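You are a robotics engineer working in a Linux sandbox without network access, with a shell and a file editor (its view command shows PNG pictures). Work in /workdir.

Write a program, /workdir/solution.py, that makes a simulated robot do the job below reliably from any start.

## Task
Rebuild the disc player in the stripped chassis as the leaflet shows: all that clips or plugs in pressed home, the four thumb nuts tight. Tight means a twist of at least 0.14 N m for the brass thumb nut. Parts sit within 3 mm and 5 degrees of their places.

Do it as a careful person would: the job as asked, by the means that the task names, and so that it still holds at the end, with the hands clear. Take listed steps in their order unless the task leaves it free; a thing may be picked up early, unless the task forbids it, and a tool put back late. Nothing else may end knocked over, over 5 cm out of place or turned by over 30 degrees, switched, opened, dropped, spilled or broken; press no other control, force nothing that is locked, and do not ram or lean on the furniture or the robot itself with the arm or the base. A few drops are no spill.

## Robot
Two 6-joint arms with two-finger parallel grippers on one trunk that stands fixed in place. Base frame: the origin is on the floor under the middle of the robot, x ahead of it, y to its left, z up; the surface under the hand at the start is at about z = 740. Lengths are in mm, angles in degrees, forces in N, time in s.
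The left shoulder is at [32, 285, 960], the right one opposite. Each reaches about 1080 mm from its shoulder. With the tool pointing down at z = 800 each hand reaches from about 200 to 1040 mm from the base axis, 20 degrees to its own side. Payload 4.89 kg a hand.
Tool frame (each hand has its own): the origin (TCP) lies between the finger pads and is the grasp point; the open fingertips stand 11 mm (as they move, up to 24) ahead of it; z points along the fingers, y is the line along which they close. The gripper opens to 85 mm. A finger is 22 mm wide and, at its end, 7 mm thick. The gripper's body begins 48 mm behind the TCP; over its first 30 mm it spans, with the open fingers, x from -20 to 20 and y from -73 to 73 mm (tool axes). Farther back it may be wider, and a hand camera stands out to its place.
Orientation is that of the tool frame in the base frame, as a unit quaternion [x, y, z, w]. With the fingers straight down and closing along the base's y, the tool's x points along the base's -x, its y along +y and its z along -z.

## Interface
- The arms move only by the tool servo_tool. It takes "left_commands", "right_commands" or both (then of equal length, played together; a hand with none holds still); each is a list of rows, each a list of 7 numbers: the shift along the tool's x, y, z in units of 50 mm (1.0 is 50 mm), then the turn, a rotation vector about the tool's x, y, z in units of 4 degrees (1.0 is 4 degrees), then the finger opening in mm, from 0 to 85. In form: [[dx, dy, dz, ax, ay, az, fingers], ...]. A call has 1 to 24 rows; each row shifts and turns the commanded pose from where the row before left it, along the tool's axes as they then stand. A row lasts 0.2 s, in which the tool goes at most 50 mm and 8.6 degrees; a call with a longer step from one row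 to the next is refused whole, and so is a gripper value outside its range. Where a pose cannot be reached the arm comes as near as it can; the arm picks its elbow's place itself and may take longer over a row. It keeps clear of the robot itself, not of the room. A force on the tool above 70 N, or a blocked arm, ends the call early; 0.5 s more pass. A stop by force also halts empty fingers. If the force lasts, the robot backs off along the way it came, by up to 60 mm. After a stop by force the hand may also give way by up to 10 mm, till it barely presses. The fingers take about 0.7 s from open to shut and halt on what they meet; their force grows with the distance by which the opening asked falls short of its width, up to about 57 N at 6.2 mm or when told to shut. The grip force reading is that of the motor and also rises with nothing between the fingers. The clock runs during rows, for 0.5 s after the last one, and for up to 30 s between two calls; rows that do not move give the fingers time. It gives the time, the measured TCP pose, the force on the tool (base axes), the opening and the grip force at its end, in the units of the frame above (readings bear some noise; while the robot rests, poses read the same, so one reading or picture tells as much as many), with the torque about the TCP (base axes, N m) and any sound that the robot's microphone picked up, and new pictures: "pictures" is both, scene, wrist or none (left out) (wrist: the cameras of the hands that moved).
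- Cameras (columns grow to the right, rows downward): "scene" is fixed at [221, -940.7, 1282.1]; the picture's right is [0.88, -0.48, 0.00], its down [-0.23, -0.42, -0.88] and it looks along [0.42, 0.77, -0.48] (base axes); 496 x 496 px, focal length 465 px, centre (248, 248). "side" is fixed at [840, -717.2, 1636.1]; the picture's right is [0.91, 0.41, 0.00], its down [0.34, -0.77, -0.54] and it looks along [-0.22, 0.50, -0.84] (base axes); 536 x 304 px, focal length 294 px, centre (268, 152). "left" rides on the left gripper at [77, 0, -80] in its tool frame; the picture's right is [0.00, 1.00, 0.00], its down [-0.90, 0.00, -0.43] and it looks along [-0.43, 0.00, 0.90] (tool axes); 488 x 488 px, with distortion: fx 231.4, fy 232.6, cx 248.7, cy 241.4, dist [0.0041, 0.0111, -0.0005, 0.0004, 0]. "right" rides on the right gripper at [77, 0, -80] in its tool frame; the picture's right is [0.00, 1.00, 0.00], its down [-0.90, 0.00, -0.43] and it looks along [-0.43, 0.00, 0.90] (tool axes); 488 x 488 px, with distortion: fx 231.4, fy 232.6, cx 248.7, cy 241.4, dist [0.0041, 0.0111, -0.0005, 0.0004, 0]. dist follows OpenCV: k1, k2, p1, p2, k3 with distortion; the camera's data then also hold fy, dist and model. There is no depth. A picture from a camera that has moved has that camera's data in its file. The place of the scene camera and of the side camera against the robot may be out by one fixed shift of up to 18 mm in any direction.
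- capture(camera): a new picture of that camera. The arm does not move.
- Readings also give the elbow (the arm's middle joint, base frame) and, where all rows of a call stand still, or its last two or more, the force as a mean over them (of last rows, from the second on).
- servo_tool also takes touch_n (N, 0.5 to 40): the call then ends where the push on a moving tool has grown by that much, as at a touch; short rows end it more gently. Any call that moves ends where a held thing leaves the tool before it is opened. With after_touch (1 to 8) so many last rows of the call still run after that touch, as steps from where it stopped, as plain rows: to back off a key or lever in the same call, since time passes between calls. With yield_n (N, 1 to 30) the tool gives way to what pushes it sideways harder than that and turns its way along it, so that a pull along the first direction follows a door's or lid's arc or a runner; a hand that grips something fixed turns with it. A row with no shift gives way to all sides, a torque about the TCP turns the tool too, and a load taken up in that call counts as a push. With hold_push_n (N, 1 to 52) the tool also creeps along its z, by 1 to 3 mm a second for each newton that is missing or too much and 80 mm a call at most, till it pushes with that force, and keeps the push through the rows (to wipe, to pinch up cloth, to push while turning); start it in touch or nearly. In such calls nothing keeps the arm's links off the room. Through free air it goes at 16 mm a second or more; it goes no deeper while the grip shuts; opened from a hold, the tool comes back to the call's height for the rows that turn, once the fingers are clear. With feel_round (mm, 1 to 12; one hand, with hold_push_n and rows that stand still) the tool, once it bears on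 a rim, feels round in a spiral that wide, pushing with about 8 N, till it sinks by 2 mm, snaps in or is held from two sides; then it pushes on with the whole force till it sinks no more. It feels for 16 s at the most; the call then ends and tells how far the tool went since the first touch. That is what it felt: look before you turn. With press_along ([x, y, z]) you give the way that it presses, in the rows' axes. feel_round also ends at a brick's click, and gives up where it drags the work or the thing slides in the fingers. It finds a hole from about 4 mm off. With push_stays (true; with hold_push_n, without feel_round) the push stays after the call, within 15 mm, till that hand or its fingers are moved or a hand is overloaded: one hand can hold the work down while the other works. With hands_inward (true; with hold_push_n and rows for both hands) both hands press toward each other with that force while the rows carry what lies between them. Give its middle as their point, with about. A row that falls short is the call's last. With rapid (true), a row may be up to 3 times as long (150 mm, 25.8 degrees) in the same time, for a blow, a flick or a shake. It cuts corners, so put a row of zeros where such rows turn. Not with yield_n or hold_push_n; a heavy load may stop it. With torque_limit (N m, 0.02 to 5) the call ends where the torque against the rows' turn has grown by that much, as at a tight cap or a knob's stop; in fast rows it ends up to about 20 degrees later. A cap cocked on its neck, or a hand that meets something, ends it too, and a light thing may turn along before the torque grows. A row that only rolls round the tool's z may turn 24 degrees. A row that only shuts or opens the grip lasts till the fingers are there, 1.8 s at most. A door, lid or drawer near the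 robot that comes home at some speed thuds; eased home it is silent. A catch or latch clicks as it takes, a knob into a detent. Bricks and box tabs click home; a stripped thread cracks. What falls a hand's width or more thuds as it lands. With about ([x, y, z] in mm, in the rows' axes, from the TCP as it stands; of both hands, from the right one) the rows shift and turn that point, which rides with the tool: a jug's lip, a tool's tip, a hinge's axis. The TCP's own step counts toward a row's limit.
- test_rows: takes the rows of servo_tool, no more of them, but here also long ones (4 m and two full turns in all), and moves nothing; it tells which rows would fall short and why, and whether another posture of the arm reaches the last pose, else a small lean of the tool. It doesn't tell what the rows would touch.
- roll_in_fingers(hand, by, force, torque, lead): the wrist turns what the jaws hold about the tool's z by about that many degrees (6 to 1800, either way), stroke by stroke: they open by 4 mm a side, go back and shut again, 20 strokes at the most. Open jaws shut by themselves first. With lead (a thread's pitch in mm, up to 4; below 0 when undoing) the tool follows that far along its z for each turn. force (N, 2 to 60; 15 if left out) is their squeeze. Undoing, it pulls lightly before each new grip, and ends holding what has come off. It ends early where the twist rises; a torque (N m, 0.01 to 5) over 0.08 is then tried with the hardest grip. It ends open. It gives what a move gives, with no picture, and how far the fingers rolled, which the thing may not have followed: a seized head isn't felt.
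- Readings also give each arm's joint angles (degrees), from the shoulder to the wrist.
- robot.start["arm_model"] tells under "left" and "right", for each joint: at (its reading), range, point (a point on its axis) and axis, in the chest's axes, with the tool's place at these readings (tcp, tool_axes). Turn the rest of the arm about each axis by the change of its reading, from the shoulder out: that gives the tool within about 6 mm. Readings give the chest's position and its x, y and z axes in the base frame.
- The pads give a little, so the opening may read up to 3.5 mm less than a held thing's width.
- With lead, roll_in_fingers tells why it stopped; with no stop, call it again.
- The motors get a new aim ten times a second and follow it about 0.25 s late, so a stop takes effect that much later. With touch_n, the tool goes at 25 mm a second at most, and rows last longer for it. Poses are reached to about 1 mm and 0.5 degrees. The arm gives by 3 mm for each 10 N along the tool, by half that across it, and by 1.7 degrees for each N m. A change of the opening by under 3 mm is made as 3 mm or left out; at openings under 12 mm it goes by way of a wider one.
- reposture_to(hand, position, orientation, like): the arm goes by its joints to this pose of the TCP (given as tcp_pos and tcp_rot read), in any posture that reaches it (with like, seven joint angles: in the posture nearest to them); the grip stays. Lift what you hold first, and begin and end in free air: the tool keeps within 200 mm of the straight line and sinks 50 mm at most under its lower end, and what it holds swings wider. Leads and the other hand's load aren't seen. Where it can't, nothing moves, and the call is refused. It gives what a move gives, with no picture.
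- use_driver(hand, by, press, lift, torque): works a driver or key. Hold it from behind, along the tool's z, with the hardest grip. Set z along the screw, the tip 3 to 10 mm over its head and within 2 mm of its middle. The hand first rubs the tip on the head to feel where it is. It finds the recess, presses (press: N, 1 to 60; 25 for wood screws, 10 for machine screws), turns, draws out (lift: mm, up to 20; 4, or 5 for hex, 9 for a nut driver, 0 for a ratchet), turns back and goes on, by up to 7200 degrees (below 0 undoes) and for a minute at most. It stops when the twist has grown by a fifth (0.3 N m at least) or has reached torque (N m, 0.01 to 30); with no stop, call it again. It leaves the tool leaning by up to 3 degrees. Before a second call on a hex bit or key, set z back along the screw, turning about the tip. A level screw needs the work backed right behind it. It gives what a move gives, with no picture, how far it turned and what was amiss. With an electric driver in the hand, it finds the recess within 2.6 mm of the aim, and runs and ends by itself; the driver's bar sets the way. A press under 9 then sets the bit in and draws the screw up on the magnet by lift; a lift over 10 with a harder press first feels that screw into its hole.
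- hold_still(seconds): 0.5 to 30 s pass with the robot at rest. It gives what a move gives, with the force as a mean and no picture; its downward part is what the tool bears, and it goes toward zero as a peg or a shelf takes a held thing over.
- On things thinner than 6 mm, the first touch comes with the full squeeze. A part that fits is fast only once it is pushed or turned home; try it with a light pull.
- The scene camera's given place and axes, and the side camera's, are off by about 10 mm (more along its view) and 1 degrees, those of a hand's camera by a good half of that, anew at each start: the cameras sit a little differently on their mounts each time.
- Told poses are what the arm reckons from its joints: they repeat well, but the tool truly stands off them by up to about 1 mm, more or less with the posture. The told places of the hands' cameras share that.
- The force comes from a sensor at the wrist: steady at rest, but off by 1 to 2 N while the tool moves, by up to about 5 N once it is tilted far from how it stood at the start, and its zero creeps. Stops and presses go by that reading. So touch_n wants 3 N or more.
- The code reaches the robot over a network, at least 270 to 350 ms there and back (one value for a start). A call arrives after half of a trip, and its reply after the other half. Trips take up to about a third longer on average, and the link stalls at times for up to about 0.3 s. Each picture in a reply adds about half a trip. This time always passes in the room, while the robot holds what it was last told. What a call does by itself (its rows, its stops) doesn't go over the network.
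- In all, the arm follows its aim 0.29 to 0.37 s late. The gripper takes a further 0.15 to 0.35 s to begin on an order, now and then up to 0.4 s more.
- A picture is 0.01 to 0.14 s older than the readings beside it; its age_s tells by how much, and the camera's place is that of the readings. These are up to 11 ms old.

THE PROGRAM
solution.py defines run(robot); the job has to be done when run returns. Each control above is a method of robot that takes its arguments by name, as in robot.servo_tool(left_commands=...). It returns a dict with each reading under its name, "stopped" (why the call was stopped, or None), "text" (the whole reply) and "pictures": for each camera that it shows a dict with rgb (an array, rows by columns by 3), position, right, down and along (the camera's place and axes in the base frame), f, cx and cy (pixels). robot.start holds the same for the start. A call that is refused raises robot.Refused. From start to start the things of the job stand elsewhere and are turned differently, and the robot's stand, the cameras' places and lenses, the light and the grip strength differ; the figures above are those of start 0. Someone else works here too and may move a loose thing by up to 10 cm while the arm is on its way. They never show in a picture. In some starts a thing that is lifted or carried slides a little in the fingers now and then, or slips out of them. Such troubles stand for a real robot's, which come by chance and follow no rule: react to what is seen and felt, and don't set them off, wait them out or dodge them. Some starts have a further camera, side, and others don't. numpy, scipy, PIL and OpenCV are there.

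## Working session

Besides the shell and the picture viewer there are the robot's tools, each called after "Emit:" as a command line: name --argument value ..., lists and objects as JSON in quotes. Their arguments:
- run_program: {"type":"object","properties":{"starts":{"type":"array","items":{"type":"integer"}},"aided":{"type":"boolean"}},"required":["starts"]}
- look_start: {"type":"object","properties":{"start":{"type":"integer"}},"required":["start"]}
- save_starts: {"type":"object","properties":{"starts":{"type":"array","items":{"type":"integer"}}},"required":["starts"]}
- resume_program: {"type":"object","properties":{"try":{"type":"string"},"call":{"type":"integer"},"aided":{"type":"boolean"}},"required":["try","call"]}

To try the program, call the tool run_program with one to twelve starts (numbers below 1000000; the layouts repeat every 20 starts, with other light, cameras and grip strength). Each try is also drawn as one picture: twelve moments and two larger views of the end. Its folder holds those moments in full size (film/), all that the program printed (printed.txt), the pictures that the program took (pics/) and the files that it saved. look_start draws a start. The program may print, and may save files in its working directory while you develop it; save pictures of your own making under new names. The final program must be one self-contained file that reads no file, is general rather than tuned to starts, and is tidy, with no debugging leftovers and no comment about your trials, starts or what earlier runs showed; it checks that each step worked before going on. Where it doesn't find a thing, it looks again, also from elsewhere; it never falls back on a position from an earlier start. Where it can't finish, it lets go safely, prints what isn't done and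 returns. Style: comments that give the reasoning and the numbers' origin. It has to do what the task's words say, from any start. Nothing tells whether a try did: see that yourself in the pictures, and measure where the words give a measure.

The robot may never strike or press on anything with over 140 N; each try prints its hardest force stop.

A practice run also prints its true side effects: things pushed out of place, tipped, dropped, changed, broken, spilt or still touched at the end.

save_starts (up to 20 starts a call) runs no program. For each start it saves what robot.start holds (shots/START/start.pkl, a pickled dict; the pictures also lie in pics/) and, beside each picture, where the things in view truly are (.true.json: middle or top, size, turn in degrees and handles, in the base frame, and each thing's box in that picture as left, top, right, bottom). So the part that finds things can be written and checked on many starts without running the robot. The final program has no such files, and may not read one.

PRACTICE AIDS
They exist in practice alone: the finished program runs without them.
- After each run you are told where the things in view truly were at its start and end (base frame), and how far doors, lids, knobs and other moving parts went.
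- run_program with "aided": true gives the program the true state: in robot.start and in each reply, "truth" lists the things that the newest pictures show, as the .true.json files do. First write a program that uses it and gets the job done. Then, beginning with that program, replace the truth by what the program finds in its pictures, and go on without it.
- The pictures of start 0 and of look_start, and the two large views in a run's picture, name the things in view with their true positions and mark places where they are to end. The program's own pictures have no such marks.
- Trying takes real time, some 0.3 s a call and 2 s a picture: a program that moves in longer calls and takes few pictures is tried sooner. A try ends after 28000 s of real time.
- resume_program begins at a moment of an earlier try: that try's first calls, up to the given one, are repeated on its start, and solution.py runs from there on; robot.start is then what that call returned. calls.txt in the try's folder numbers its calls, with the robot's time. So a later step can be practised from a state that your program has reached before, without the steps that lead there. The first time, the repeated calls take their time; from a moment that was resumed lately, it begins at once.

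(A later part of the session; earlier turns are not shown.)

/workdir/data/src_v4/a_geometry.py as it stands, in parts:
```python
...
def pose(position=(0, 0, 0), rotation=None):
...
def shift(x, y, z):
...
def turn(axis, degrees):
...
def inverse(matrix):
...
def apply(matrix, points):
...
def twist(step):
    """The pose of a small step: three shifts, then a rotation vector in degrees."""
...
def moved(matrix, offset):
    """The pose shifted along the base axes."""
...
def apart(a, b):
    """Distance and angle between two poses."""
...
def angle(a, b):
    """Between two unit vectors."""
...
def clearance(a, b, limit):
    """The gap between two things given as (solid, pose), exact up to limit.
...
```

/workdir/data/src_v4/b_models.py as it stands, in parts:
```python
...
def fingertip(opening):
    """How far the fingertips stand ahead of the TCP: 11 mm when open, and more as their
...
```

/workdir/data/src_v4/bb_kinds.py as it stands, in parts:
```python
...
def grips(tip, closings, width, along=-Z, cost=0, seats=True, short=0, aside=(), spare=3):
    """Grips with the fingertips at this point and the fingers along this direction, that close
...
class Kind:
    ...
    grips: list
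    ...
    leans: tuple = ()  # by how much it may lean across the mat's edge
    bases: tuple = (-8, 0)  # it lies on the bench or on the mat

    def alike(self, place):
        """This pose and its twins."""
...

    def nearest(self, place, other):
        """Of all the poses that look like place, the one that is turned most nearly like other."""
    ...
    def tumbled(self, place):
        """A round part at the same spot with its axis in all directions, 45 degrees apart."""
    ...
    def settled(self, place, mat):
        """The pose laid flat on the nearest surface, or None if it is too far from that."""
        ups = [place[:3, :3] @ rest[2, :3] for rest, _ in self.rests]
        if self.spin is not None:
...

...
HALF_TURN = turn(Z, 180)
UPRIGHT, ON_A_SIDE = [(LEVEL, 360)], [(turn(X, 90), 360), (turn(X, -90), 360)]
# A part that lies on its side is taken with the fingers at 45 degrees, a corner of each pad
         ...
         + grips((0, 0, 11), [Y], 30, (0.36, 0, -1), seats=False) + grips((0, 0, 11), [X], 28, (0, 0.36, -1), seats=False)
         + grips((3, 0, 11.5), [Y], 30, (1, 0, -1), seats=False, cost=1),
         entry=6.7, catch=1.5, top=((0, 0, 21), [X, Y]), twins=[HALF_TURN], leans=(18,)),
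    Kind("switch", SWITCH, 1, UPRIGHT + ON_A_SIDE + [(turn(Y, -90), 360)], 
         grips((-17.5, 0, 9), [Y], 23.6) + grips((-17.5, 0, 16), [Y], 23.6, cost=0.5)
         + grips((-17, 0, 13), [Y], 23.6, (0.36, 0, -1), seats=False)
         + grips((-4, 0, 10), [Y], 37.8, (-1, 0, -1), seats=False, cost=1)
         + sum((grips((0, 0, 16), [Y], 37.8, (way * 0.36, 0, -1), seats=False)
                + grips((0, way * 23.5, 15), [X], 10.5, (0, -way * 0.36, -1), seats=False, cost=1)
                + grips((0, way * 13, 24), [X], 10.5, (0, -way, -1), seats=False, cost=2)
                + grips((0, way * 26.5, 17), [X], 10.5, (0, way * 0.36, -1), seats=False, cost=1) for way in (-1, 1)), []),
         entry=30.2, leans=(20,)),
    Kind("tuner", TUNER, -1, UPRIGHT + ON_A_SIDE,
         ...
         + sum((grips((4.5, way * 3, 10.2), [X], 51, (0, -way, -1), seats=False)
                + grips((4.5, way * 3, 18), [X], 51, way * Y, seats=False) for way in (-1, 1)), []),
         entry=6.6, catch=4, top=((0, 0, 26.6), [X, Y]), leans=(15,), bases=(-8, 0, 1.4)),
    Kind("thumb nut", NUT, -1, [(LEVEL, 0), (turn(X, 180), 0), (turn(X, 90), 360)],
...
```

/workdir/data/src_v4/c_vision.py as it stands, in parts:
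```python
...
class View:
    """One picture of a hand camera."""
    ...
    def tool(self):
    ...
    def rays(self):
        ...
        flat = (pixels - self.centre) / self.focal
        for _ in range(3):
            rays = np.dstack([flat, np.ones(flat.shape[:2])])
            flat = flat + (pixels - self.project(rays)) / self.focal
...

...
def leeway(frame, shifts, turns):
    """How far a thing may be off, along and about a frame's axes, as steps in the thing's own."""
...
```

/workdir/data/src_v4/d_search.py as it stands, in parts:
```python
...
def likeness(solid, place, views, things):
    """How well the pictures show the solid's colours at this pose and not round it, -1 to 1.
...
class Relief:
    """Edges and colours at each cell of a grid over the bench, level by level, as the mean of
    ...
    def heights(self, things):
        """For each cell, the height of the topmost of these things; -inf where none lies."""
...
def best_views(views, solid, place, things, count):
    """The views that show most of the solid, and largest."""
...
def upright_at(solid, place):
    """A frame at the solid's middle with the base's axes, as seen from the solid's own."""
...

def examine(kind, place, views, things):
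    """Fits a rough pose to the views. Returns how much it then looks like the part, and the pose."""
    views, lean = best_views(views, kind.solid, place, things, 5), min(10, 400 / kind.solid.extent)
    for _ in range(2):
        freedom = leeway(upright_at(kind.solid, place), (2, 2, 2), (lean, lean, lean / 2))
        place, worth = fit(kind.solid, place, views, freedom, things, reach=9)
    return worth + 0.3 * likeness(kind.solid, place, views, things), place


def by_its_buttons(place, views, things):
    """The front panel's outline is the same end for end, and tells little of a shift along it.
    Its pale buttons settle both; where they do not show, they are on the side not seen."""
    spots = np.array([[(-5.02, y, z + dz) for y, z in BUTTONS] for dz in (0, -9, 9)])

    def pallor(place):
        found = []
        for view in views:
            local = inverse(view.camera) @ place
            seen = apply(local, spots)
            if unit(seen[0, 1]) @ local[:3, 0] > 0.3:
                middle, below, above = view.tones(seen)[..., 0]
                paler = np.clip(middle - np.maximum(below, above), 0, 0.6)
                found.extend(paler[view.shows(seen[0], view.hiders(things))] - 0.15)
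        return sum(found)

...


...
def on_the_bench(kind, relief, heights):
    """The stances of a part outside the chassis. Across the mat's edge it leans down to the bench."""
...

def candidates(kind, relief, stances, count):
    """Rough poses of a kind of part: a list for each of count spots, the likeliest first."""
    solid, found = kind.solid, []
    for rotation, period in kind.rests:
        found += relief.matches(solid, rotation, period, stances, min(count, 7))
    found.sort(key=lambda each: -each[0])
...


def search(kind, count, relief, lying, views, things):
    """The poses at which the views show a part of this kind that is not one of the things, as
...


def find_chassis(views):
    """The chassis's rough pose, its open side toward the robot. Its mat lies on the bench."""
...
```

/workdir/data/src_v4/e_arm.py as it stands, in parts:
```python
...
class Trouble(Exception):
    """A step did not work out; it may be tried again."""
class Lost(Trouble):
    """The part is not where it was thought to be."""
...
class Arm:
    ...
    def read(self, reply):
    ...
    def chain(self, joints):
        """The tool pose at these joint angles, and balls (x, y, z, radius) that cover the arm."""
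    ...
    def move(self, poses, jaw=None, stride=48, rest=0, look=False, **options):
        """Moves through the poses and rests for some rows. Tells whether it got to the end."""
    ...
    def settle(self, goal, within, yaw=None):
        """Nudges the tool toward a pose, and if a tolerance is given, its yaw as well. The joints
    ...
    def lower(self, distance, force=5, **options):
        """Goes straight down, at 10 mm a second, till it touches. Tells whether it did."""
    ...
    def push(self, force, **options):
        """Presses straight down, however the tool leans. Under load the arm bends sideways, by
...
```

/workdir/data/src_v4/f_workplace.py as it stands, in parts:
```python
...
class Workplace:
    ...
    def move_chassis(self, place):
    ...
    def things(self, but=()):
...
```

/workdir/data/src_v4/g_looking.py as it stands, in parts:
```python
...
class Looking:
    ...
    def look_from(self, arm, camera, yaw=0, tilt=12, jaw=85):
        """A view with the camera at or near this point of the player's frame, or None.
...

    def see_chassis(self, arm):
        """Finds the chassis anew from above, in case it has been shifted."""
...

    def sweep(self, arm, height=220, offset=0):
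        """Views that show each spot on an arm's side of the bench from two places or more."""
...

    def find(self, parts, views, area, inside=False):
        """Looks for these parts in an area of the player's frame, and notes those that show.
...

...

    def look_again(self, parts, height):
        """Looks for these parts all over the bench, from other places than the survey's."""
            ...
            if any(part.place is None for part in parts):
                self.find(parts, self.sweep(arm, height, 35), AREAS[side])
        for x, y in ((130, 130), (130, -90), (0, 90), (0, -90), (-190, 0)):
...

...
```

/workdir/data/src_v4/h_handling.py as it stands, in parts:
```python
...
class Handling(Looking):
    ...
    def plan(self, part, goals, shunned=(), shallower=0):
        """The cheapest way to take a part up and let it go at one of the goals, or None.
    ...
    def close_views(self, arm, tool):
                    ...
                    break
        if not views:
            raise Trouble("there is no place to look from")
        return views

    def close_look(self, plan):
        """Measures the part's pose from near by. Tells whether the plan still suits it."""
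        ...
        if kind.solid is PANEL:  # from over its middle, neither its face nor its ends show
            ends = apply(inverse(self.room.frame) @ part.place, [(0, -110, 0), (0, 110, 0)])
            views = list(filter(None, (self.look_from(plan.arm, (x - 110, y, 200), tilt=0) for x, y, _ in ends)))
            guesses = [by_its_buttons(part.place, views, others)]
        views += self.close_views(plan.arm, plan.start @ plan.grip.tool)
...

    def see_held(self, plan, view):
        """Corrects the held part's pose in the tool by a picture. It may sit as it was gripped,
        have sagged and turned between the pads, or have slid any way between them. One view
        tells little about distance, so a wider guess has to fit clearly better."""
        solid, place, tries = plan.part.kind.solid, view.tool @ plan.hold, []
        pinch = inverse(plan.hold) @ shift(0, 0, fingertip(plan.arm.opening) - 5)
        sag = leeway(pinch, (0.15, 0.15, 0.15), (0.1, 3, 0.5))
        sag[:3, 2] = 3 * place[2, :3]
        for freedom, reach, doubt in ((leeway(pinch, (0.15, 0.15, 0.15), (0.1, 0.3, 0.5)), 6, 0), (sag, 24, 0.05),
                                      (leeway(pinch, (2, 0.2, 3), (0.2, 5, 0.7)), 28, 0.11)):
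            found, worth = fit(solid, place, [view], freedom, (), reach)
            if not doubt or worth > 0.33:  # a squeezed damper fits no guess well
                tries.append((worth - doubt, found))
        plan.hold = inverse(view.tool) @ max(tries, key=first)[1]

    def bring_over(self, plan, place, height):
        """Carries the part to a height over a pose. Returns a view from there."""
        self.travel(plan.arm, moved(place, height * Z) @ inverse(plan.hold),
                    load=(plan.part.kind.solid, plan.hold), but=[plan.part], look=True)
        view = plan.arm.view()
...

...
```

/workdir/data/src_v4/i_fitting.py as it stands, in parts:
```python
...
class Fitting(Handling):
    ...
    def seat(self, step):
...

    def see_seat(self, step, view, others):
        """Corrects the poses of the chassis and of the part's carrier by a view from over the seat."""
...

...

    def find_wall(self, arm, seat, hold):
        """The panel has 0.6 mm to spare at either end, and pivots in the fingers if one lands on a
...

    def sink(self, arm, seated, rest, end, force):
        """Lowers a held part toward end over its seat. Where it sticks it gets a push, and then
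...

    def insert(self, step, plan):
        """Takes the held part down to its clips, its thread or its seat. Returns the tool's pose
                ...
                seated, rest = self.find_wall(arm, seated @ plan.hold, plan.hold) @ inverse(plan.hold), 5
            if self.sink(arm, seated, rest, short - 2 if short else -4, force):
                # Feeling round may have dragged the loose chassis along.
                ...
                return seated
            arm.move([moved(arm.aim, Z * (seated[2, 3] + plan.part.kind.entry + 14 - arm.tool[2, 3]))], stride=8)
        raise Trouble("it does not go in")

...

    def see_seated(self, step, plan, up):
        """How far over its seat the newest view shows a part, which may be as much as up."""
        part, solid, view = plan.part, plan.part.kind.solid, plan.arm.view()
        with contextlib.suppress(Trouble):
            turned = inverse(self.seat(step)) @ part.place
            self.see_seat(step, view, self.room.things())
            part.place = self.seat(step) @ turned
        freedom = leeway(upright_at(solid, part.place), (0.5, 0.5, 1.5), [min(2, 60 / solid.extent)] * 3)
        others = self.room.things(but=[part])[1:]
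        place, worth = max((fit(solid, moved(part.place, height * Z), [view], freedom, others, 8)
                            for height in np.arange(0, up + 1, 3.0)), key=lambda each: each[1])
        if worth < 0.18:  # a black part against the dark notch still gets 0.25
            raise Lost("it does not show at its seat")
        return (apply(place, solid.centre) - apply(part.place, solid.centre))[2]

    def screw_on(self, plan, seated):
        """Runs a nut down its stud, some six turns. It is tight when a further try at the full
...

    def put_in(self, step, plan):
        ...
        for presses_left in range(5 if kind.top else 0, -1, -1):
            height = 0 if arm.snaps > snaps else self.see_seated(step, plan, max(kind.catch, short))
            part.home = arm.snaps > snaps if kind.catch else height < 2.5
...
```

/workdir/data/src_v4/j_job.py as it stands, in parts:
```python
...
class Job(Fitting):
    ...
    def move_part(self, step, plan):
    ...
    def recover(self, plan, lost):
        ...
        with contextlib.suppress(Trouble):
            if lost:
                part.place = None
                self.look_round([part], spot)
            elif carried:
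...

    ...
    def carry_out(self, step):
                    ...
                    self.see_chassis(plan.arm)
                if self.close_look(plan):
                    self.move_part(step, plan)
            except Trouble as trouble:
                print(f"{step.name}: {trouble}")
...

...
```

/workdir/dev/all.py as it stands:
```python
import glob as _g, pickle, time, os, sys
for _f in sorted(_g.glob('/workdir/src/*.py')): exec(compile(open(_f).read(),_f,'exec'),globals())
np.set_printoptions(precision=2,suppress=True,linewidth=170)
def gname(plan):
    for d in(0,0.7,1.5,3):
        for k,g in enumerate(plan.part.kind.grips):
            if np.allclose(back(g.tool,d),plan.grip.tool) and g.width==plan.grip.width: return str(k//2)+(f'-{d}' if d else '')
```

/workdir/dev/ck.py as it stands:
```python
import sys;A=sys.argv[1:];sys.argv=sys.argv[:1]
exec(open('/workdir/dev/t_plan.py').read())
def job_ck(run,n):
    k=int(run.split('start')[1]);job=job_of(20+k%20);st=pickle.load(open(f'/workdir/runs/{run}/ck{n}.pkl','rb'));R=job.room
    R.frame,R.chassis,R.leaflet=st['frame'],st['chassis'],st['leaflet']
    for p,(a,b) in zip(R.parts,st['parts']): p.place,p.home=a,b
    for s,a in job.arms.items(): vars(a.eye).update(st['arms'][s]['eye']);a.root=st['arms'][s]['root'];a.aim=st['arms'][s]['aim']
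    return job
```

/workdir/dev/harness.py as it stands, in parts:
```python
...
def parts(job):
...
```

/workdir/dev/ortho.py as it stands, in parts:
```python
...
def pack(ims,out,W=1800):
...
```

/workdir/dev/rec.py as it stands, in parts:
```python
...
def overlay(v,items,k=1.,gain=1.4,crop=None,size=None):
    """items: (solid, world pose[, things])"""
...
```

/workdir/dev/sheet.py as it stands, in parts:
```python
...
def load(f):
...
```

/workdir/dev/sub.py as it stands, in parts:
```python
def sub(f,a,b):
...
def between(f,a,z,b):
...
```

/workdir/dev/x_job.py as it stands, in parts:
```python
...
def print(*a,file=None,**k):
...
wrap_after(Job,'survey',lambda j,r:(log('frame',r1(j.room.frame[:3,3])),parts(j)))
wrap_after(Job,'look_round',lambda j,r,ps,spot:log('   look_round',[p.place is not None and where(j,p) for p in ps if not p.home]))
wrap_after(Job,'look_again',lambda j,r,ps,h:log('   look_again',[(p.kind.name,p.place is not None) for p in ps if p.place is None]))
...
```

```bash
cd /workdir && ls dev; cat dev/rec.py | head -40; ls runs/034_start87/pics | head -8; sed -n 1,32p runs/034_start87/log.txt | grep -v " t[0-9]" | cut -c1-120 | head -12
```

```text
__pycache__
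all.py
ba.py
ch.py
ck.py
dims.py
fits.py
fz.py
harness.py
held.py
lg.sh
lib0.py
m1.py
m2.py
m3.py
m4.py
m5.py
m6.py
ortho.py
pn.py
rec.py
resume.txt
sheet.py
sm.py
sub.py
t_cal.py
t_cha.py
t_col.py
t_det.py
t_dim2.py
t_drop.py
t_f.py
t_f2.py
t_f3.py
t_f36.py
t_flat.py
t_held.py
t_hold.py
t_hold2.py
t_ik.py
t_kin.py
t_leaf.py
t_nut.py
t_odd.py
t_open.py
t_pan.py
t_plan.py
t_rel.py
t_self.py
t_shelf.py
t_show.py
t_views.py
t_x.py
v3.pkl
v4l.pkl
v4r.pkl
v5.pkl
x_1.py
x_2.py
x_fine.py
x_fuse.py
x_fuse2.py
x_fuse3.py
x_job.py
x_shelf.py
x_surv2.py
x_survey.py
exec(open('/workdir/dev/all.py').read())
def recording(n):
    D=pickle.load(open(f'/workdir/data/s{n}.pkl','rb'));E={};V={'left':[],'right':[]}
    for tag,h,p,g,T in D['log']:
        if h not in E: E[h]=Eye(inverse(T)@told_place(p))
        v=View(p,E[h],g);v.tag=tag;v.T=T;V[h].append(v)
    f=f'/workdir/data/cal{n}.pkl'
    if os.path.exists(f):
        c=pickle.load(open(f,'rb'));D['frame']=c['frame']
        for h in E: E[h].mount=c[h];find_cast(E[h],V[h],D['frame'])
    return D,E,V
def overlay(v,items,k=1.,gain=1.4,crop=None,size=None):
    """items: (solid, world pose[, things])"""
    P=[]
    for it in items:
        e=v.edges(it[0],it[1],it[2] if len(it)>2 else (),2) if it[1] is not None else Edges(v,it[0],inverse(v.eye.on_tool),[],2,1)
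        if len(e): P.append(e.pixels)
    P=np.vstack(P) if P else np.zeros((0,2))
    lo,hi=np.array([0,0]),np.array([488,488])
    if crop and len(P): lo=np.maximum(P.min(0)-crop,0).astype(int);hi=np.minimum(P.max(0)+crop,487).astype(int)
    if size: k=size/(hi-lo).max()
    im=cv2.resize(np.ascontiguousarray(v.rgb[lo[1]:hi[1],lo[0]:hi[0],::-1]),None,fx=k,fy=k,interpolation=cv2.INTER_CUBIC);im=(255*(im/255.)**(1/gain)).astype(np.uint8)
    for p in (P-lo+.5)*k-.5: cv2.circle(im,tuple(np.rint(p*8).astype(int).tolist()),5,(255,0,255),-1,cv2.LINE_AA,3)
    return np.ascontiguousarray(im[::-1,::-1])
def pack(ims,out='/workdir/view/a.png',W=1800):
    x=y=h=0;pos=[]
    for im in ims:
        if x+im.shape[1]>W: x=0;y+=h+4;h=0
        pos.append((x,y));x+=im.shape[1]+4;h=max(h,im.shape[0])
    o=np.zeros((y+h,max(x+im.shape[1] for im,(x,y) in zip(ims,pos)),3),np.uint8)
    for im,(x,y) in zip(ims,pos): o[y:y+im.shape[0],x:x+im.shape[1]]=im
    cv2.imwrite(out,o)
def label(im,t): cv2.putText(im,str(t),(3,13),0,0.45,(0,0,0),3);cv2.putText(im,str(t),(3,13),0,0.45,(0,255,255),1);return im
000_left.json
000_left.png
000_right.json
000_right.png
000_scene.json
000_scene.png
000_side.json
000_side.png
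RESUME None
frame [577.1,-74.8,747.5]
    decoder board ('[-30.6,-262.1,13.9]', 'tilt', 0) False
    mains board ('[107.5,289.0,13.9]', 'tilt', 0) False
    switch False False
    fuse ('[217.7,251.2,-4.1]', 'tilt', 19) False
    tuner ('[67.7,-348.7,5.9]', 'tilt', 89) False
    cooler ('[86.6,-238.3,11.0]', 'tilt', 0) False
    damper ('[-150.8,425.1,-1.9]', 'tilt', 1) False
    damper ('[-166.1,201.2,-2.0]', 'tilt', 2) False
    damper ('[129.5,379.2,6.3]', 'tilt', 2) False
    damper ('[155.3,434.2,6.1]', 'tilt', 2) False
```

```bash
cd /workdir && ls runs/034_start87/pics | grep png | sed -n 5,40p | tr '\n' ' '; cat runs/034_start87/pics/010_left.json | head -c 600; echo; head -12 runs/034_start87/calls.txt | cut -c1-150; cat dev/t_plan.py | head -30; du -sh runs
```

```text
002_left.png 003_left.png 005_left.png 006_left.png 008_left.png 009_left.png 011_left.png 012_left.png 013_left.png 015_left.png 016_left.png 017_left.png 019_left.png 020_left.png 023_right.png 024_right.png 026_right.png 027_right.png 029_right.png 030_right.png 032_right.png 033_right.png 034_right.png 036_right.png 037_right.png 038_right.png 040_right.png 041_right.png 044_left.png 045_left.png 046_left.png 048_left.png 049_left.png 050_left.png 052_left.png 053_left.png 
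1 2.2 s servo_tool
2 4.2 s servo_tool
3 9.2 s servo_tool
4 12.7 s servo_tool
5 18.3 s servo_tool
6 21.8 s servo_tool
7 25.4 s servo_tool
8 27.6 s servo_tool
9 29.7 s servo_tool
10 31.9 s servo_tool
11 34.0 s servo_tool
12 36.2 s servo_tool
exec(open('/workdir/dev/rec.py').read())
class Fake: pass
def job_of(n):
    D=pickle.load(open(f'/workdir/data/s{n}.pkl','rb'));c=pickle.load(open(f'/workdir/data/cal{n}.pkl','rb'));r=Fake();r.start=dict(D['start']);r.start['text']=''
    fake=dict(position=[0,0,0],right=[1,0,0],down=[0,1,0],along=[0,0,1]);r.start['pictures']=dict(left=fake,right=fake)
    job=Job(r);R=job.room;R.frame=R.chassis=c['frame']
    for name,s,p in pickle.load(open(f'/workdir/data/det{n}.pkl','rb')):
        f=KINDS[name].settled(p,R.frame[2,3]);next(q for q in R.parts if q.kind.name==name and q.place is None).place=p if f is None else f
    lf=pickle.load(open('/workdir/data/leaf.pkl','rb'));R.leaflet=lf.get(n,R.leaflet)
    R.parts[17].place=R.frame@shift(157,40,0)
    return job
def dry(job,plan):
    R=job.room;arm=plan.arm;K=plan.part.kind;tool=plan.start@plan.grip.tool;hold=inverse(plan.grip.tool);msg=''
    park=shift(400,arm.sign*330,1000)@DOWN;things=R.things();at=park;n=0
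    for options in ([(-60, 0, -55), (0, 55, -50), (0, -55, -50), (-30, 0, -70), (0, 0, -80)],[(0, 0, -30), (0, 0, -40)]):
        for o in options:
            spot=tool@shift(*o)
            if R.free(arm,spot,85,things,5) and R.route(arm,at,spot,85,things): at=spot;n+=1;break
    if n<2: msg+=f'!look{n}'
    over=moved(plan.goal.place,Z*(K.entry+6 if plan.goal.kind!='mat' else plan.grip.short+15))@plan.grip.tool
    if not R.route(arm,moved(tool,20*Z),over,plan.grip.width,R.things([plan.part]),(K.solid,hold)): msg+='!carry'
    plan.part.place=plan.goal.place
    if not R.route(arm,back(moved(plan.goal.place@plan.grip.tool,plan.grip.short*Z),30),park,plan.grip.width+5,R.things()): msg+='!leave'
    return msg
def why(job,part,goals):
    from collections import Counter
    R=job.room;K=part.kind;things=R.things([part]);names={id(v):k for k,v in globals().items() if isinstance(v,Solid)}
    def blk(arm,tool,w,sl):
        if tool[2,2]>=STEEPEST: return None
        if arm.joints(tool) is None or arm.joints(back(tool,45)) is None: return 'reach'
5.4G	runscat: runs/034_start87/pics/010_left.json: No such file or directory
```

```bash
cd /workdir && cat runs/034_start87/pics/011_left.json | tr -d ' \n' | head -c 600; echo; df -h /workdir | tail -1; cat dev/sub.py
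```

```text
{"position":[480.9,203.0,964.5],"right":[-0.0,1.0,0.0001],"down":[0.9731,0.0,0.2303],"along":[0.2303,0.0001,-0.9731],"f":231.4,"cx":248.7,"cy":241.4,"fy":232.6,"dist":[0.0041,0.0111,-0.0005,0.0004,0],"model":"radial","age_s":0.074}
/dev/vda        252G  7.3G   74G   9% /
def sub(f,a,b):
    f='/workdir/src/'+[x for x in __import__('os').listdir('/workdir/src') if x.startswith(f+'_')][0]
    s=open(f).read(); assert s.count(a)==1,(f,a,s.count(a)); open(f,'w').write(s.replace(a,b))
def between(f,a,z,b):
    f='/workdir/src/'+[x for x in __import__('os').listdir('/workdir/src') if x.startswith(f+'_')][0]
    s=open(f).read(); assert s.count(a)==1,(f,a,s.count(a)); i=s.index(a); j=s.index(z,i+1) if z else len(s); open(f,'w').write(s[:i]+b+s[j:])
```

```bash
cd /workdir && cat >> dev/ck.py <<'E'
import json
def run_views(job,run,calls,side=None):
    out=[]
    for f in sorted(_g.glob(f'/workdir/runs/{run}/pics/*.png')):
        n,s=os.path.basename(f)[:-4].split('_')[:2]
        if int(n) in calls and s in('left','right') and side in(None,s):
            p=json.load(open(f[:-3]+'json'));p['rgb']=cv2.imread(f)[...,::-1].copy();v=View(p,job.arms[1 if s=='left' else -1].eye,85);v.n=int(n);out.append(v)
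    return out
E
cat > dev/t_sw.py <<'E'
exec(open('/workdir/dev/ck.py').read())
run='034_start87';job=job_ck(run,175);R=job.room;K=KINDS['switch']
T=pickle.load(open(f'/workdir/runs/{run}/fit28.pkl','rb'))[2]
n0=int(re.search(r'CHECKPOINT (\d+)',open(f'/workdir/runs/{run}/log.txt').read())[1]);job=job_ck(run,n0);R=job.room;R.parts[2].place=None
for calls in (range(10,21),range(43,56)):
    V=run_views(job,run,calls,'left');things=[e for e in R.things() if e[0] not in(GROUND,FURNITURE)]
    s,p=examine(K,T,V,things);B=best_views(V,K.solid,T,things,5);print('true',s,K.apart(p,T),[v.n for v in B])
    rel=Relief(V,R.frame,AREAS[1],[(LEAFLET,R.frame@R.leaflet),(CHASSIS,R.chassis)])
    st=on_the_bench(K,rel,rel.heights([e for e in things if e[0] is not HOLDERS]))
    for spot in candidates(K,rel,st,9)[:4]:
        print([(np.round(K.apart(p,T)).tolist(),round(examine(K,p,V,things)[0],2)) for p in spot])
pack([overlay(v,[(K.solid,T)],crop=25,size=250) for v in B])
E
python dev/t_sw.py
```

```text
true 0.3559020662261724 (np.float64(1.1381695225433985), np.float64(0.7764707120956181)) [16, 15, 17]
[([243.0, 161.0], np.float64(0.04)), ([247.0, 27.0], np.float64(0.09)), ([247.0, 153.0], np.float64(0.1)), ([249.0, 96.0], np.float64(0.13))]
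[([7.0, 19.0], np.float64(0.17)), ([13.0, 163.0], np.float64(0.13)), ([5.0, 86.0], np.float64(0.15))]
[([255.0, 154.0], np.float64(0.02))]
[([260.0, 27.0], np.float64(0.09)), ([251.0, 178.0], np.float64(-0.01)), ([255.0, 50.0], np.float64(0.03)), ([255.0, 73.0], np.float64(0.04))]
true 0.3348545914492685 (np.float64(0.616042198765546), np.float64(0.9021088637722121)) [50, 52]
[([257.0, 27.0], np.float64(0.09)), ([257.0, 161.0], np.float64(-0.05))]
[([25.0, 180.0], np.float64(-0.08)), ([19.0, 96.0], np.float64(-0.02)), ([17.0, 74.0], np.float64(-0.04)), ([25.0, 165.0], np.float64(-0.08))]
[([284.0, 27.0], np.float64(-0.11))]
[([12.0, 74.0], np.float64(0.04)), ([17.0, 92.0], np.float64(-0.05)), ([13.0, 163.0], np.float64(0.02)), ([13.0, 129.0], np.float64(0.03))]
```

View /workdir/view/a.png

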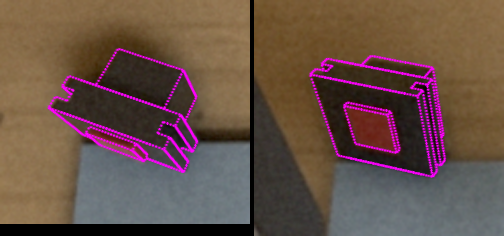

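```bash
cd /workdir && cat > /tmp/e1.py <<'E'
exec(open('/workdir/dev/sub.py').read())
between('d','def examine(','def by_its_buttons','''def examine(kind, place, views, things):
    """Fits a rough pose to the views. Returns how much it then looks like the part, and the pose.
    What reaches into the chassis or another part is a piece of that, however like it looks."""
    solid = kind.solid
    views, lean = best_views(views, solid, place, things, 5), min(10, 400 / solid.extent)
    for _ in range(2):
        freedom = leeway(upright_at(solid, place), (2, 2, 2), (lean, lean, lean / 2))
        place, worth = fit(solid, place, views, freedom, things, reach=9)
    overlap = -min(clearance((solid, place), each, -2.5) for each in things if each[0] not in (HOLDERS, LEAFLET))
    return worth + 0.3 * likeness(solid, place, views, things) - 0.08 * (overlap - 2.5), place


def jostle(kind, score, place, views, things):
    """Tries to better a doubtful find by fitting it from poses all round it."""
    solid = kind.solid
    for start in kind.tumbled(place) if kind.spin is Z else ():
        score, place = max((score, place), examine(kind, start, views, things), key=first)
    for step in np.random.default_rng(0).normal(size=(12, 6)) if kind.spin is not Z else ():
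        freedom = leeway(upright_at(solid, place), (4, 4, 3), [min(14, 400 / solid.extent)] * 3)
        score, place = max((score, place), examine(kind, place @ twist(freedom @ step), views, things), key=first)
    return score, place


''')
between('d','def search(','def find_chassis','''def search(kind, count, spots, views, things):
    """Those of the spots at which the views show a part of this kind that is not one of the things,
    as (score, pose). Parts score 0.3 to 0.85 and what merely resembles them 0.3 at most."""
    found, doubtful, known = [], [], [place for solid, place in things if solid is kind.solid]

    def note(score, place):
        if score > 0.27 and all(kind.apart(place, other)[0] > 10 for other in known):
            found.append((score, by_its_buttons(place, views, things) if kind.solid is PANEL else place))
            known.append(place)

    for k, spot in enumerate(spots):
        if k > count and len(found) >= count:
            break
        score, place = max((examine(kind, place, views, things) for place in spot), key=first)
        if score < 0.36:
            doubtful.append((score, place))
        elif kind.spin is Z and (score < 0.42 or angle(place[:3, 2], Z) > 10):
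            note(*jostle(kind, score, place, views, things))
        else:
            note(score, place)
    for score, place in sorted(doubtful, key=first, reverse=True)[:count + 2]:
        if score > 0.12 and sum(score > 0.36 for score, _ in found) < count:
            note(*jostle(kind, score, place, views, things))
    return found


''')
between('g','    def find(self','    def look_again','''    def find(self, parts, views, area, inside=False, hints=()):
        """Looks for these parts in an area of the player's frame and near the hinted poses, and
        notes those that show. For the bench the chassis is blanked out of the pictures, so its
        inside is searched apart."""
        room, hiders = self.room, [(LEAFLET, self.room.frame @ self.room.leaflet)]
        ways = [(Relief(views, room.frame, area, hiders + [(CHASSIS, room.chassis)]), on_the_bench)]
        if inside:
            ways.append((Relief(views, room.frame, area, hiders), in_the_chassis))
        for kind in KINDS.values():
            wanted = [part for part in parts if part.kind is kind and part.place is None]
            things, lists = [each for each in room.things() if each[0] not in (GROUND, FURNITURE)], []
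            for relief, lying in ways if wanted else ():
                stances = lying(kind, relief, relief.heights([each for each in things if each[0] is not HOLDERS]))
                lists.append(candidates(kind, relief, stances, len(wanted) + 8))
            spots = filter(None, itertools.chain([hints] * bool(wanted), *itertools.zip_longest(*lists)))
            found = search(kind, len(wanted), spots, views, things)
            for part, (_, place) in zip(wanted, sorted(found, key=first, reverse=True)):
                part.place = place

    def look_round(self, parts, spot, hints=()):
        """Looks for these parts within 130 mm of a point: a thing is moved by 100 mm at most."""
        x, y, _ = apply(inverse(self.room.frame), spot)
        arm = self.arms[1 if y > 0 else -1]
        views = [self.look_from(arm, (x + dx, y + dy, 200)) for dx, dy in ((-70, -60), (-70, 60), (50, 60), (50, -60))]
        self.find(parts, list(filter(None, views)), ((x - 130, y - 130), (x + 130, y + 130)), True, hints)

''')
between('g','    def see_chassis','    def sweep','''    def overview(self, arm, place, height):
        """Two views of a place from in front and above."""
        x, y, _ = (inverse(self.room.frame) @ place)[:3, 3]
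        return list(filter(None, (self.look_from(arm, (x - 110, y + dy, height), tilt=0) for dy in (-110, 110))))

    def see_chassis(self, arm):
        """Finds the chassis anew from above, in case it has been shifted."""
        room = self.room
        x, y, _ = (inverse(room.frame) @ room.chassis)[:3, 3]
        views = list(filter(None, (self.look_from(arm, (x - 60, y + dy, 260)) for dy in (-60, 60))))
        parts = [(part.kind.solid, inverse(room.chassis) @ part.place) for part in room.parts if part.home]
        for place in (room.chassis, find_chassis(views)[0]) if views else ():
            for reach in (14, 6):
                place, worth = fit(CHASSIS, place, views, leeway(LEVEL, (4, 4, 0.3), (0.01, 0.01, 1)),
                                   [(solid, place @ each) for solid, each in parts], reach)
            if worth > 0.3:
                return room.move_chassis(place)

''')
sub('g','def overview(self, arm, place, height):','def overview(self, arm, place):')
sub('g','(x - 110, y + dy, height), tilt=0)','(x - 110, y + dy, 200), tilt=0)')
between('h','            ends = apply(inverse(self.room.frame) @ part.place','            guesses = [by_its','''            views = self.overview(plan.arm, part.place)
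''')
between('h','    def see_held','    def bring_over','''    def see_held(self, plan, view):
        """Corrects the held part's pose in the tool by a picture. It may sit as it was gripped,
        have sagged and turned between the pads, have slid any way between them or, if held by
        a boss, have rolled. One view tells little, so a wider guess has to fit clearly better."""
        solid, place, tries = plan.part.kind.solid, view.tool @ plan.hold, []
        pinch = inverse(plan.hold) @ shift(0, 0, fingertip(plan.arm.opening) - 5)
        sag = leeway(pinch, (0.15, 0.15, 0.15), (0.1, 3, 0.5))
        sag[:3, 2] = 3 * place[2, :3]
        guesses = [(leeway(pinch, (0.15, 0.15, 0.15), (0.1, 0.3, 0.5)), 6, 0), (sag, 24, 0.05),
                   (leeway(pinch, (2, 0.2, 3), (0.2, 5, 0.7)), 28, 0.11)]
        if solid in (BRIDGE, DRIVE, DECODER):
            guesses.append((leeway(pinch, (1, 0.2, 2), (0.5, 1, 3)), 28, 0.08))
        for freedom, reach, doubt in guesses:
            found, worth = fit(solid, place, [view], freedom, (), reach)
            if not doubt or worth > min(0.33, 2 * tries[0][0] + 0.1):  # a squeezed damper fits no guess well
                tries.append((worth - doubt, found))
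        plan.hold = inverse(view.tool) @ max(tries, key=first)[1]

''')
between('i','    def see_seat(','    def find_wall','''    def see_seat(self, step, views, others):
        """Corrects the poses of the chassis and of the part's carrier by views of the seat."""
        room, carrier = self.room, self.carrier(step)
        things = [each for each in others if each[0] not in (GROUND, CHASSIS)]
        for shifts, turns, reach in (((1, 1, 0.3), 0.2, 8), ((5, 5, 0.3), 1, 24)):
            place, worth = fit(CHASSIS, room.chassis, views, leeway(LEVEL, shifts, (0.02, 0.02, turns)), things, reach)
            if worth > 0.3:
                break
        else:
            raise Trouble("the chassis is not where it was")
        room.move_chassis(place)
        if carrier:
            carrier.place, _ = fit(carrier.kind.solid, carrier.place, views, leeway(LEVEL, (0.5, 0.5, 0.3), (0.02, 0.02, 0.15)),
                                   [each for each in others[1:] if each[0] is not carrier.kind.solid], 6)

    def blind(self, plan):
        """Whether the hand's own view of the seat would mislead: from over the panel it shows
        only the far wall, and from a leaning tool it is too flat to tell distances."""
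        return plan.part.kind.solid is PANEL or angle(plan.arm.tool[:3, 2], -Z) > 30

    def line_up(self, step, plan):
        """Brings a held part just over its seat or holder. Returns the tool's pose with the part in it."""
        arm, kind, goal = plan.arm, plan.part.kind, plan.goal
        view = self.bring_over(plan, goal.place, kind.entry + 14)
        if goal.kind == "seat":
            if not self.blind(plan):
                self.see_seat(step, [view], self.room.things(but=[plan.part]) + [(kind.solid, view.tool @ plan.hold)])
            goal.place = kind.nearest(self.seat(step), goal.place)
        seated = kind.nearest(goal.place, arm.tool @ plan.hold) @ inverse(plan.hold)
        over = moved(seated, Z * (kind.entry + 2.5))
        arm.move([over], stride=5, touch_n=6)
        arm.settle(over, (0.4, 0.4, 1.5))
        return seated

''')
between('i','    def sink(','    def insert','''    def sink(self, arm, seated, entry, rest, end, force):
        """Lowers a held part toward end over its seat. Where it sticks it gets a push, and then
        feels round for the way in. Tells whether it got down to about rest over its seat, or so
        near that a slide in the fingers explains the difference: feeling on would drag the chassis."""
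        mark, idle, near = np.inf, 0, rest + np.clip(entry / 2 - rest, 2, 6)
        for action in itertools.islice(itertools.cycle("lpf"), 15):
            if action == "l":
                arm.lower(arm.tool[2, 3] - seated[2, 3] - end)
            elif action == "p" or not idle:
                arm.push(force)
            else:
                arm.push(force, feel_round=3)
            height = arm.tool[2, 3] - seated[2, 3]
            mark, idle = (height, 0) if height < mark - 2 else (mark, idle + 1)
            if height < rest + 2 or (height < near and idle) or idle > 5:
                break
        return height < near

''')
sub('i','self.sink(arm, seated, rest, short','self.sink(arm, seated, kind.entry, rest, short')
sub('i','''        for _ in range(3):
            seated = self.line_up(step, plan)''','''        for _ in range(3):
            seated = self.line_up(step, plan)''')
sub('i','''            arm.move([moved(arm.aim, Z * (seated[2, 3] + plan.part.kind.entry + 14 - arm.tool[2, 3]))], stride=8)
''','''            arm.move([moved(arm.aim, Z * (seated[2, 3] + kind.entry + 14 - arm.tool[2, 3]))], stride=8)
            if self.blind(plan):  # a further try would need a free hand to look with
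                break
''')
between('i','    def see_seated','    def screw_on','''    def see_seated(self, step, plan, up):
        """How far over its seat the camera now shows a part, which may be as much as up."""
        part, solid = plan.part, plan.part.kind.solid
        views = self.overview(plan.arm, part.place) if self.blind(plan) else [plan.arm.view()]
        with contextlib.suppress(Trouble):
            self.see_seat(step, views, self.room.things())
            part.place = part.kind.nearest(self.seat(step), part.place)
        freedom = leeway(upright_at(solid, part.place), (0.5, 0.5, 1.5), [min(2, 60 / solid.extent)] * 3)
        others = self.room.things(but=[part])[1:]
        place, worth = max((fit(solid, moved(part.place, height * Z), views, freedom, others, 8)
                            for height in np.arange(0, up + 1, 3.0)), key=lambda each: each[1])
        if worth < 0.18:  # a black part against the dark notch still gets 0.25
            raise Lost("it does not show at its seat")
        return (apply(place, solid.centre) - apply(part.place, solid.centre))[2]

''')
sub('i','self.see_seated(step, plan, max(kind.catch, short))','self.see_seated(step, plan, max(kind.catch or 6, short))')
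sub('j','''            if lost:
                part.place = None
                self.look_round([part], spot)''','''            if lost:
                hints, part.place = [] if part.place is None else [part.place], None
                self.look_round([part], spot, hints)''')
sub('j','''                if self.close_look(plan):
                    self.move_part(step, plan)
''','''                suits, kind = self.close_look(plan), plan.part.kind
                plan.part.home = not kind.catch and max(kind.apart(plan.part.place, self.seat(step))) < 2.5
                if suits and not plan.part.home:
                    self.move_part(step, plan)
''')
E
python /tmp/e1.py; cat dev/t_drop.py; cat dev/t_det.py | head -30
```

```text
import sys;A=sys.argv[1:];sys.argv=sys.argv[:1]
exec(open('/workdir/dev/t_plan.py').read())
names={id(v):k for k,v in list(globals().items()) if isinstance(v,Solid)}
tot=bad=dr=0
for n in map(int,A):
    job=job_of(n);R=job.room;F=inverse(R.frame);rng=np.random.default_rng(n)
    for k,step in enumerate(STEPS):
        part=next(p for p in R.parts if p.kind.name==step.name and not p.home);K=part.kind;S=K.solid;a=apply(part.place,S.centre);b=apply(job.seat(step),S.centre)
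        others=[p for p in R.parts if p.kind is K and not p.home and p is not part]
        for rep in range(2 if S.extent<75 else 0):
            for _ in range(30):
                c=a+(b-a)*rng.uniform(0.1,1)+rng.normal(size=3)*(15,15,0);rest=K.rests[rng.integers(len(K.rests)) if rng.random()<.4 else 0][0]
                if S in(TUNER,DISPLAY): rest=K.rests[1+rng.integers(2)][0]
                p=pose(c)@turn(Z,rng.uniform(0,360))@rest@pose(-S.centre);p=moved(p,Z*(R.frame[2,3]-S.bottom(p)));things=R.things([part])
                h=80
                while h>-9 and (g:=min(clearance((S,moved(p,h*Z)),t,10) for t in things))>0.3: h-=max(g-.2,.2)
                if min(abs(h-d) for d in (-8,0)+DECKS)<1.5: break
            else: continue
            part.place=moved(p,h*Z)
            for o in others: o.home=True
            t=time.time();plan=job.choose(step,());how=plan and plan.goal.kind=='drag';tot+=1;dr+=bool(how)
            if not plan and not how:
                bad+=1;near=sorted((round(clearance((S,moved(part.place,2*Z)),t,25)),names[id(t[0])]) for t in things[1:])[:2]
                print(n,k,K.name,apply(F@part.place,S.centre).round().astype(int),'z',(F@part.place)[:3,2].round(1),near,f'{time.time()-t:.0f}s',flush=True)
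            for o in others: o.home=False
        part.place=job.seat(step);part.home=True
print('total',tot,'drag',dr,'bad',bad)
exec(open('/workdir/dev/rec.py').read())
KEY={'drive':'drive','decoder board':'decoder','mains board':'mains board','display':'display','clamp bridge':'bridge','cooler':'cooler','switch':'switch','tuner':'tuner','thumb nut':'nut','damper':'damper','fuse':'fuse'}
LEFT={'drive','mains board','switch','damper','fuse'}
for n in map(int,sys.argv[1:]):
    t0=time.time();D,E,V=recording(n);F=D['frame']
    w,LP=find_leaflet([v for h in V for v in V[h] if v.tag in('over','survey') and (v.tag=='over' or (v.camera[0,3]>F[0,3] and abs(v.camera[1,3]-F[1,3])<330))],F);fix=[(CHASSIS,F),(LEAFLET,LP),(PANEL,F@shift(157,40,0))];things=fix+[(HOLDERS,F)];out=[];line=f'L{w:.2f}{(inverse(F)@LP)[:2,3].round()}'
    for h,area in(('left',((-340,150),(300,520))),('right',((-340,-520),(300,-150)))):
        vs=[v for v in V[h] if v.tag=='survey']
        R=Relief(vs,F,area,fix)
        for K in KINDS.values():
            if (K.name in LEFT)!=(h=='left'): continue
            cnt=4 if K.name in('damper','thumb nut') else 1
            c=sorted((examine(K,p,vs,things) for spot in candidates(K,R,[t for t in things if t[0] is not HOLDERS],cnt) for p in spot),key=lambda e:-e[0]);got=[];rest=[]
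            for s,p in c:
                if len(got)<cnt and all(K.apart(p,q)[0]>10 for _,q in got): got.append((s,p))
                else: rest.append((s,p))
            far=[s for s,p in rest if all(K.apart(p,q)[0]>12 for _,q in got)];near=[s-g for s,p in rest for g,q in got if K.apart(p,q)[0]<=12 and K.apart(p,q)[1]>15]
            line+=f' {KEY[K.name][:4]}'
            for s,p in got:
                things.append((K.solid,p));out.append((K.name,s,p));m=apply(p,K.solid.centre)-(0,0,-.55)
                tt=min([t for t in D['truth'] if KEY[K.name] in t['name']],key=lambda t:np.linalg.norm(m-t['centre']),default=None)
                e=np.linalg.norm(m+(p[:3,0]*3 if K.solid is DECODER else 0)-tt['centre']) if tt else -1;tl=angle(p[:3,2],Z)
                dt=0 if not tt or K.solid is FUSE else min(abs(tl-tt['tilt']),abs(180-tl-tt['tilt']) if K.solid is DAMPER else 999)
                line+=f' {s:.2f}'+(f'[e{e:.1f}]' if 40>e>2.5 or (e>40 and K.solid is not NUT) else '')+(f'[t{tl:.0f}/{tt["tilt"]}]' if dt>4 and e<10 else '')
            line+=f'({max(far,default=0):.2f}'+(f',{max(near):.2f})' if near and max(near)>-.06 else ')')
    print(n,int(time.time()-t0),line,flush=True);pickle.dump(out,open(f'/workdir/data/det{n}.pkl','wb'))
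```

```bash
cd /workdir && cat > /tmp/e2.py <<'E'
exec(open('/workdir/dev/sub.py').read())
sub('i','''            if self.blind(plan):  # a further try would need a free hand to look with
                break
''','')
sub('i','''        for _ in range(3):
            seated = self.line_up(step, plan)''','''        for _ in range(2):
            seated = self.line_up(step, plan)''')
sub('bb','''    bases: tuple = (-8, 0)  # it lies on the bench or on the mat
''','''    bases: tuple = (-8, 0)  # it lies on the bench or on the mat
    falls: list = ()  # how else it may lie after a fall
''')
sub('bb','for rest, _ in self.rests]','for rest, _ in (*self.rests, *self.falls)]')
sub('bb','''UPRIGHT, ON_A_SIDE = [(LEVEL, 360)], [(turn(X, 90), 360), (turn(X, -90), 360)]''','''UPRIGHT, ON_A_SIDE = [(LEVEL, 360)], [(turn(X, 90), 360), (turn(X, -90), 360)]''')
sub('bb','''         + grips((3, 0, 11.5), [Y], 30, (1, 0, -1), seats=False, cost=1),
         entry=6.7, catch=1.5, top=((0, 0, 21), [X, Y]), twins=[HALF_TURN], leans=(18,)),''','''         + grips((3, 0, 11.5), [Y], 30, (1, 0, -1), seats=False, cost=1)
         + grips((5, 0, 7), [Y], 54, (1, 0, 1), seats=False, cost=1),
         entry=6.7, catch=1.5, top=((0, 0, 21), [X, Y]), twins=[HALF_TURN], leans=(18,),
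         falls=[(turn(Y, 180), 180)]),''')
sub('bb','''         + grips((-4, 0, 10), [Y], 37.8, (-1, 0, -1), seats=False, cost=1)
''','''         + grips((-4, 0, 10), [Y], 37.8, (-1, 0, -1), seats=False, cost=1)
         + grips((-4, 0, 17), [Y], 37.8, (-1, 0, 1), seats=False, cost=1)
         + grips((-1.5, 0, 10), [Y], 37.8, (1, 0, -1), seats=False, cost=2)
''')
sub('bb','''         entry=30.2, leans=(20,)),''','''         entry=30.2, leans=(20,), falls=[(turn(Y, -164), 360), (turn(Y, 180), 360), (turn(Y, 90), 360)]),''')
sub('bb','''                + grips((4.5, way * 3, 18), [X], 51, way * Y, seats=False) for way in (-1, 1)), []),
         entry=6.6, catch=4, top=((0, 0, 26.6), [X, Y]), leans=(15,), bases=(-8, 0, 1.4)),''','''                + grips((0, way * 3, 13), [X], 42, (0, -way, 1), seats=False, cost=1)
                + grips((4.5, way * 3, 18), [X], 51, way * Y, seats=False) for way in (-1, 1)), [])
         + grips((0, 0, 14), [Y], 11.6, (-1, 0, -1), seats=False, cost=1),
         entry=6.6, catch=4, top=((0, 0, 26.6), [X, Y]), leans=(15,), bases=(-8, 0, 1.4),
         falls=[(turn(Y, 180), 360), (turn(Y, -90), 360)]),''')
sub('d','def candidates(kind, relief, stances, count):','def candidates(kind, rests, relief, stances, count):')
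sub('d','    for rotation, period in kind.rests:\n        found +=','    for rotation, period in rests:\n        found +=')
sub('g','def find(self, parts, views, area, inside=False, hints=()):','def find(self, parts, views, area, fallen=False, hints=()):')
sub('g','''        notes those that show. For the bench the chassis is blanked out of the pictures, so its
        inside is searched apart."""''','''        notes those that show. For the bench the chassis is blanked out of the pictures; if they
        may have fallen, its inside is searched as well."""''')
sub('g','        if inside:\n','        if fallen:\n')
sub('g','''                lists.append(candidates(kind, relief, stances, len(wanted) + 8))''','''                rests = [*kind.rests, *kind.falls * fallen]
                lists.append(candidates(kind, rests, relief, stances, len(wanted) + 8))''')
sub('g','self.find(parts, self.sweep(arm, height, 35), AREAS[side])','self.find(parts, self.sweep(arm, height, 35), AREAS[side], True)')
E
python /tmp/e2.py; sed -i "s/lambda j,r,ps,spot:log/lambda j,r,ps,*a:log/" dev/x_job.py
cat > dev/t_re.py <<'E'
exec(open('/workdir/dev/ck.py').read())
def show(job,p): return p.place is not None and (apply(inverse(job.room.frame)@p.place,p.kind.solid.centre).round(1),(inverse(job.room.frame)@p.place)[:3,2].round(2),(inverse(job.room.frame)@p.place)[:3,0].round(2))
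_s=search
def search(*a):
    r=_s(*a)
    if r: print('   scores',[round(s,2) for s,_ in r])
    return r
def again(run,ck,k,calls,area,fallen=True,hint=False):
    job=job_ck(run,ck);p=job.room.parts[k];p.place=None;V=run_views(job,run,calls);t=time.time()
    if len(area)==2 and np.isscalar(area[0]): x,y=area;area=((x-130,y-130),(x+130,y+130))
    job.find([p],V,area,fallen,[job.seat(STEPS[k])] if hint else ());print(run,len(V),p.kind.name,show(job,p),f'{time.time()-t:.0f}s')
again('034_start87',103,2,range(10,21),AREAS[1],False)
again('034_start85',118,4,range(141,146),(28.8,-180))
again('034_start68',438,15,range(462,468),(4,8),hint=True)
again('034_start75',392,17,range(442,446),(-91,0),hint=True)
again('034_start75',392,17,range(442,446),(-91,0))
again('034_start74',396,17,range(426,431),(-91,0),hint=True)
E
python dev/t_re.py
```

```text
   scores [np.float64(0.36)]
034_start87 8 switch (array([216.8, 416.3,  11.3]), array([ 0.33, -0.  ,  0.95]), array([-0.9 ,  0.31,  0.31])) 12sTraceback (most recent call last):
  File "/workdir/dev/t_re.py", line 13, in <module>
    again('034_start85',118,4,range(141,146),(28.8,-180))
    ~~~~~^^^^^^^^^^^^^^^^^^^^^^^^^^^^^^^^^^^^^^^^^^^^^^^^
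  File "/workdir/dev/t_re.py", line 11, in again
    job.find([p],V,area,fallen,[job.seat(STEPS[k])] if hint else ());print(run,len(V),p.kind.name,show(job,p),f'{time.time()-t:.0f}s')
    ~~~~~~~~^^^^^^^^^^^^^^^^^^^^^^^^^^^^^^^^^^^^^^^^^^^^^^^^^^^^^^^^
  File "/workdir/src/g_looking.py", line 112, in find
    lists.append(candidates(kind, rests, relief, stances, len(wanted) + 8))
                 ~~~~~~~~~~^^^^^^^^^^^^^^^^^^^^^^^^^^^^^^^^^^^^^^^^^^^^^^^
  File "/workdir/src/d_search.py", line 255, in candidates
    found += relief.matches(solid, rotation, period, stances, min(count, 7))
             ~~~~~~~~~~~~~~^^^^^^^^^^^^^^^^^^^^^^^^^^^^^^^^^^^^^^^^^^^^^^^^^
  File "/workdir/src/d_search.py", line 136, in matches
    source = self.layer(level, what)[max(j, 0):j + rows, max(i, 0):i + columns]
             ~~~~~~~~~~^^^^^^^^^^^^^
  File "/workdir/src/d_search.py", line 98, in layer
    median = (np.take_along_axis(tones, np.maximum(count - 1, 0) // 2, 0)  # leaves glare out
              ~~~~~~~~~~~~~~~~~~^^^^^^^^^^^^^^^^^^^^^^^^^^^^^^^^^^^^^^^^^
    return arr[_make_along_axis_idx(arr_shape, indices, axis)]
           ~~~^^^^^^^^^^^^^^^^^^^^^^^^^^^^^^^^^^^^^^^^^^^^^^^^
IndexError: index 0 is out of bounds for axis 0 with size 0
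```

```bash
cd /workdir && for r in 85 68 75; do ls runs/034_start$r/pics | grep png | tail -2 | tr '\n' ' '; ls runs/034_start$r/pics | grep -c png; done
```

```text
817_left.png 818_left.png 167
614_left.png 615_left.png 218
618_left.png 619_left.png 234
```

```bash
cd /workdir && python - <<'E'
exec(open('/workdir/dev/sub.py').read())
s=open('/workdir/src/g_looking.py').read()
if 'if not views:\n            return' not in s:
    sub('g','''        room, hiders = self.room, [(LEAFLET, self.room.frame @ self.room.leaflet)]
''','''        if not views:
            return
        room, hiders = self.room, [(LEAFLET, self.room.frame @ self.room.leaflet)]
''')
import glob,json,os
for run,lo,hi in (('034_start85',135,175),('034_start68',455,520),('034_start75',435,490),('034_start74',420,475)):
    o=[]
    for f in sorted(glob.glob(f'/workdir/runs/{run}/pics/*t.json')):
        n=int(os.path.basename(f)[:3])
        if lo<n<hi:
            p=json.load(open(f))['position']
            if 940<p[2]<956: o.append(f'{n}{os.path.basename(f)[4]}({p[0]:.0f},{p[1]:.0f})')
    print(run,*o)
E
```

```text
034_start85
034_start68
034_start75 458r(484,-52)
034_start74 456l(673,0) 457l(674,221) 466l(539,150)
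```

```bash
cd /workdir && ls runs/034_start85/pics | grep png | sed -n 30,110p | sed 's/_left.png/l/;s/_right.png/r/' | tr '\n' ' '; sed -n 138,146p runs/034_start85/calls.txt | tr '\n' ';'; wc -l runs/034_start85/calls.txt
```

```text
038r 040r 041r 042r 044r 052r 064r 074r 077l 078l 086l 098l 103l 104l 112l 119l 120l 121l 128l 137l 146l 148r 149r 159r 163r 164r 165r 172r 173r 174r 175r 176r 178r 184r 192r 193r 194r 202r 216r 229r 241r 254r 267r 282r 283r 284r 290r 304r 317r 329r 342r 354r 367r 370l 371l 377l 390l 403l 415l 428l 440l 453l 455r 456r 461r 475r 487r 500r 512r 524r 537r 540l 541l 546l 556l 568l 580l 593l 605l 617l 620r 138 363.2 s servo_tool;139 365.1 s servo_tool;140 367.9 s servo_tool;141 369.5 s servo_tool;142 371.4 s servo_tool;143 373.8 s servo_tool;144 375.9 s servo_tool;145 385.9 s servo_tool;146 387.9 s servo_tool;761 runs/034_start85/calls.txt
```

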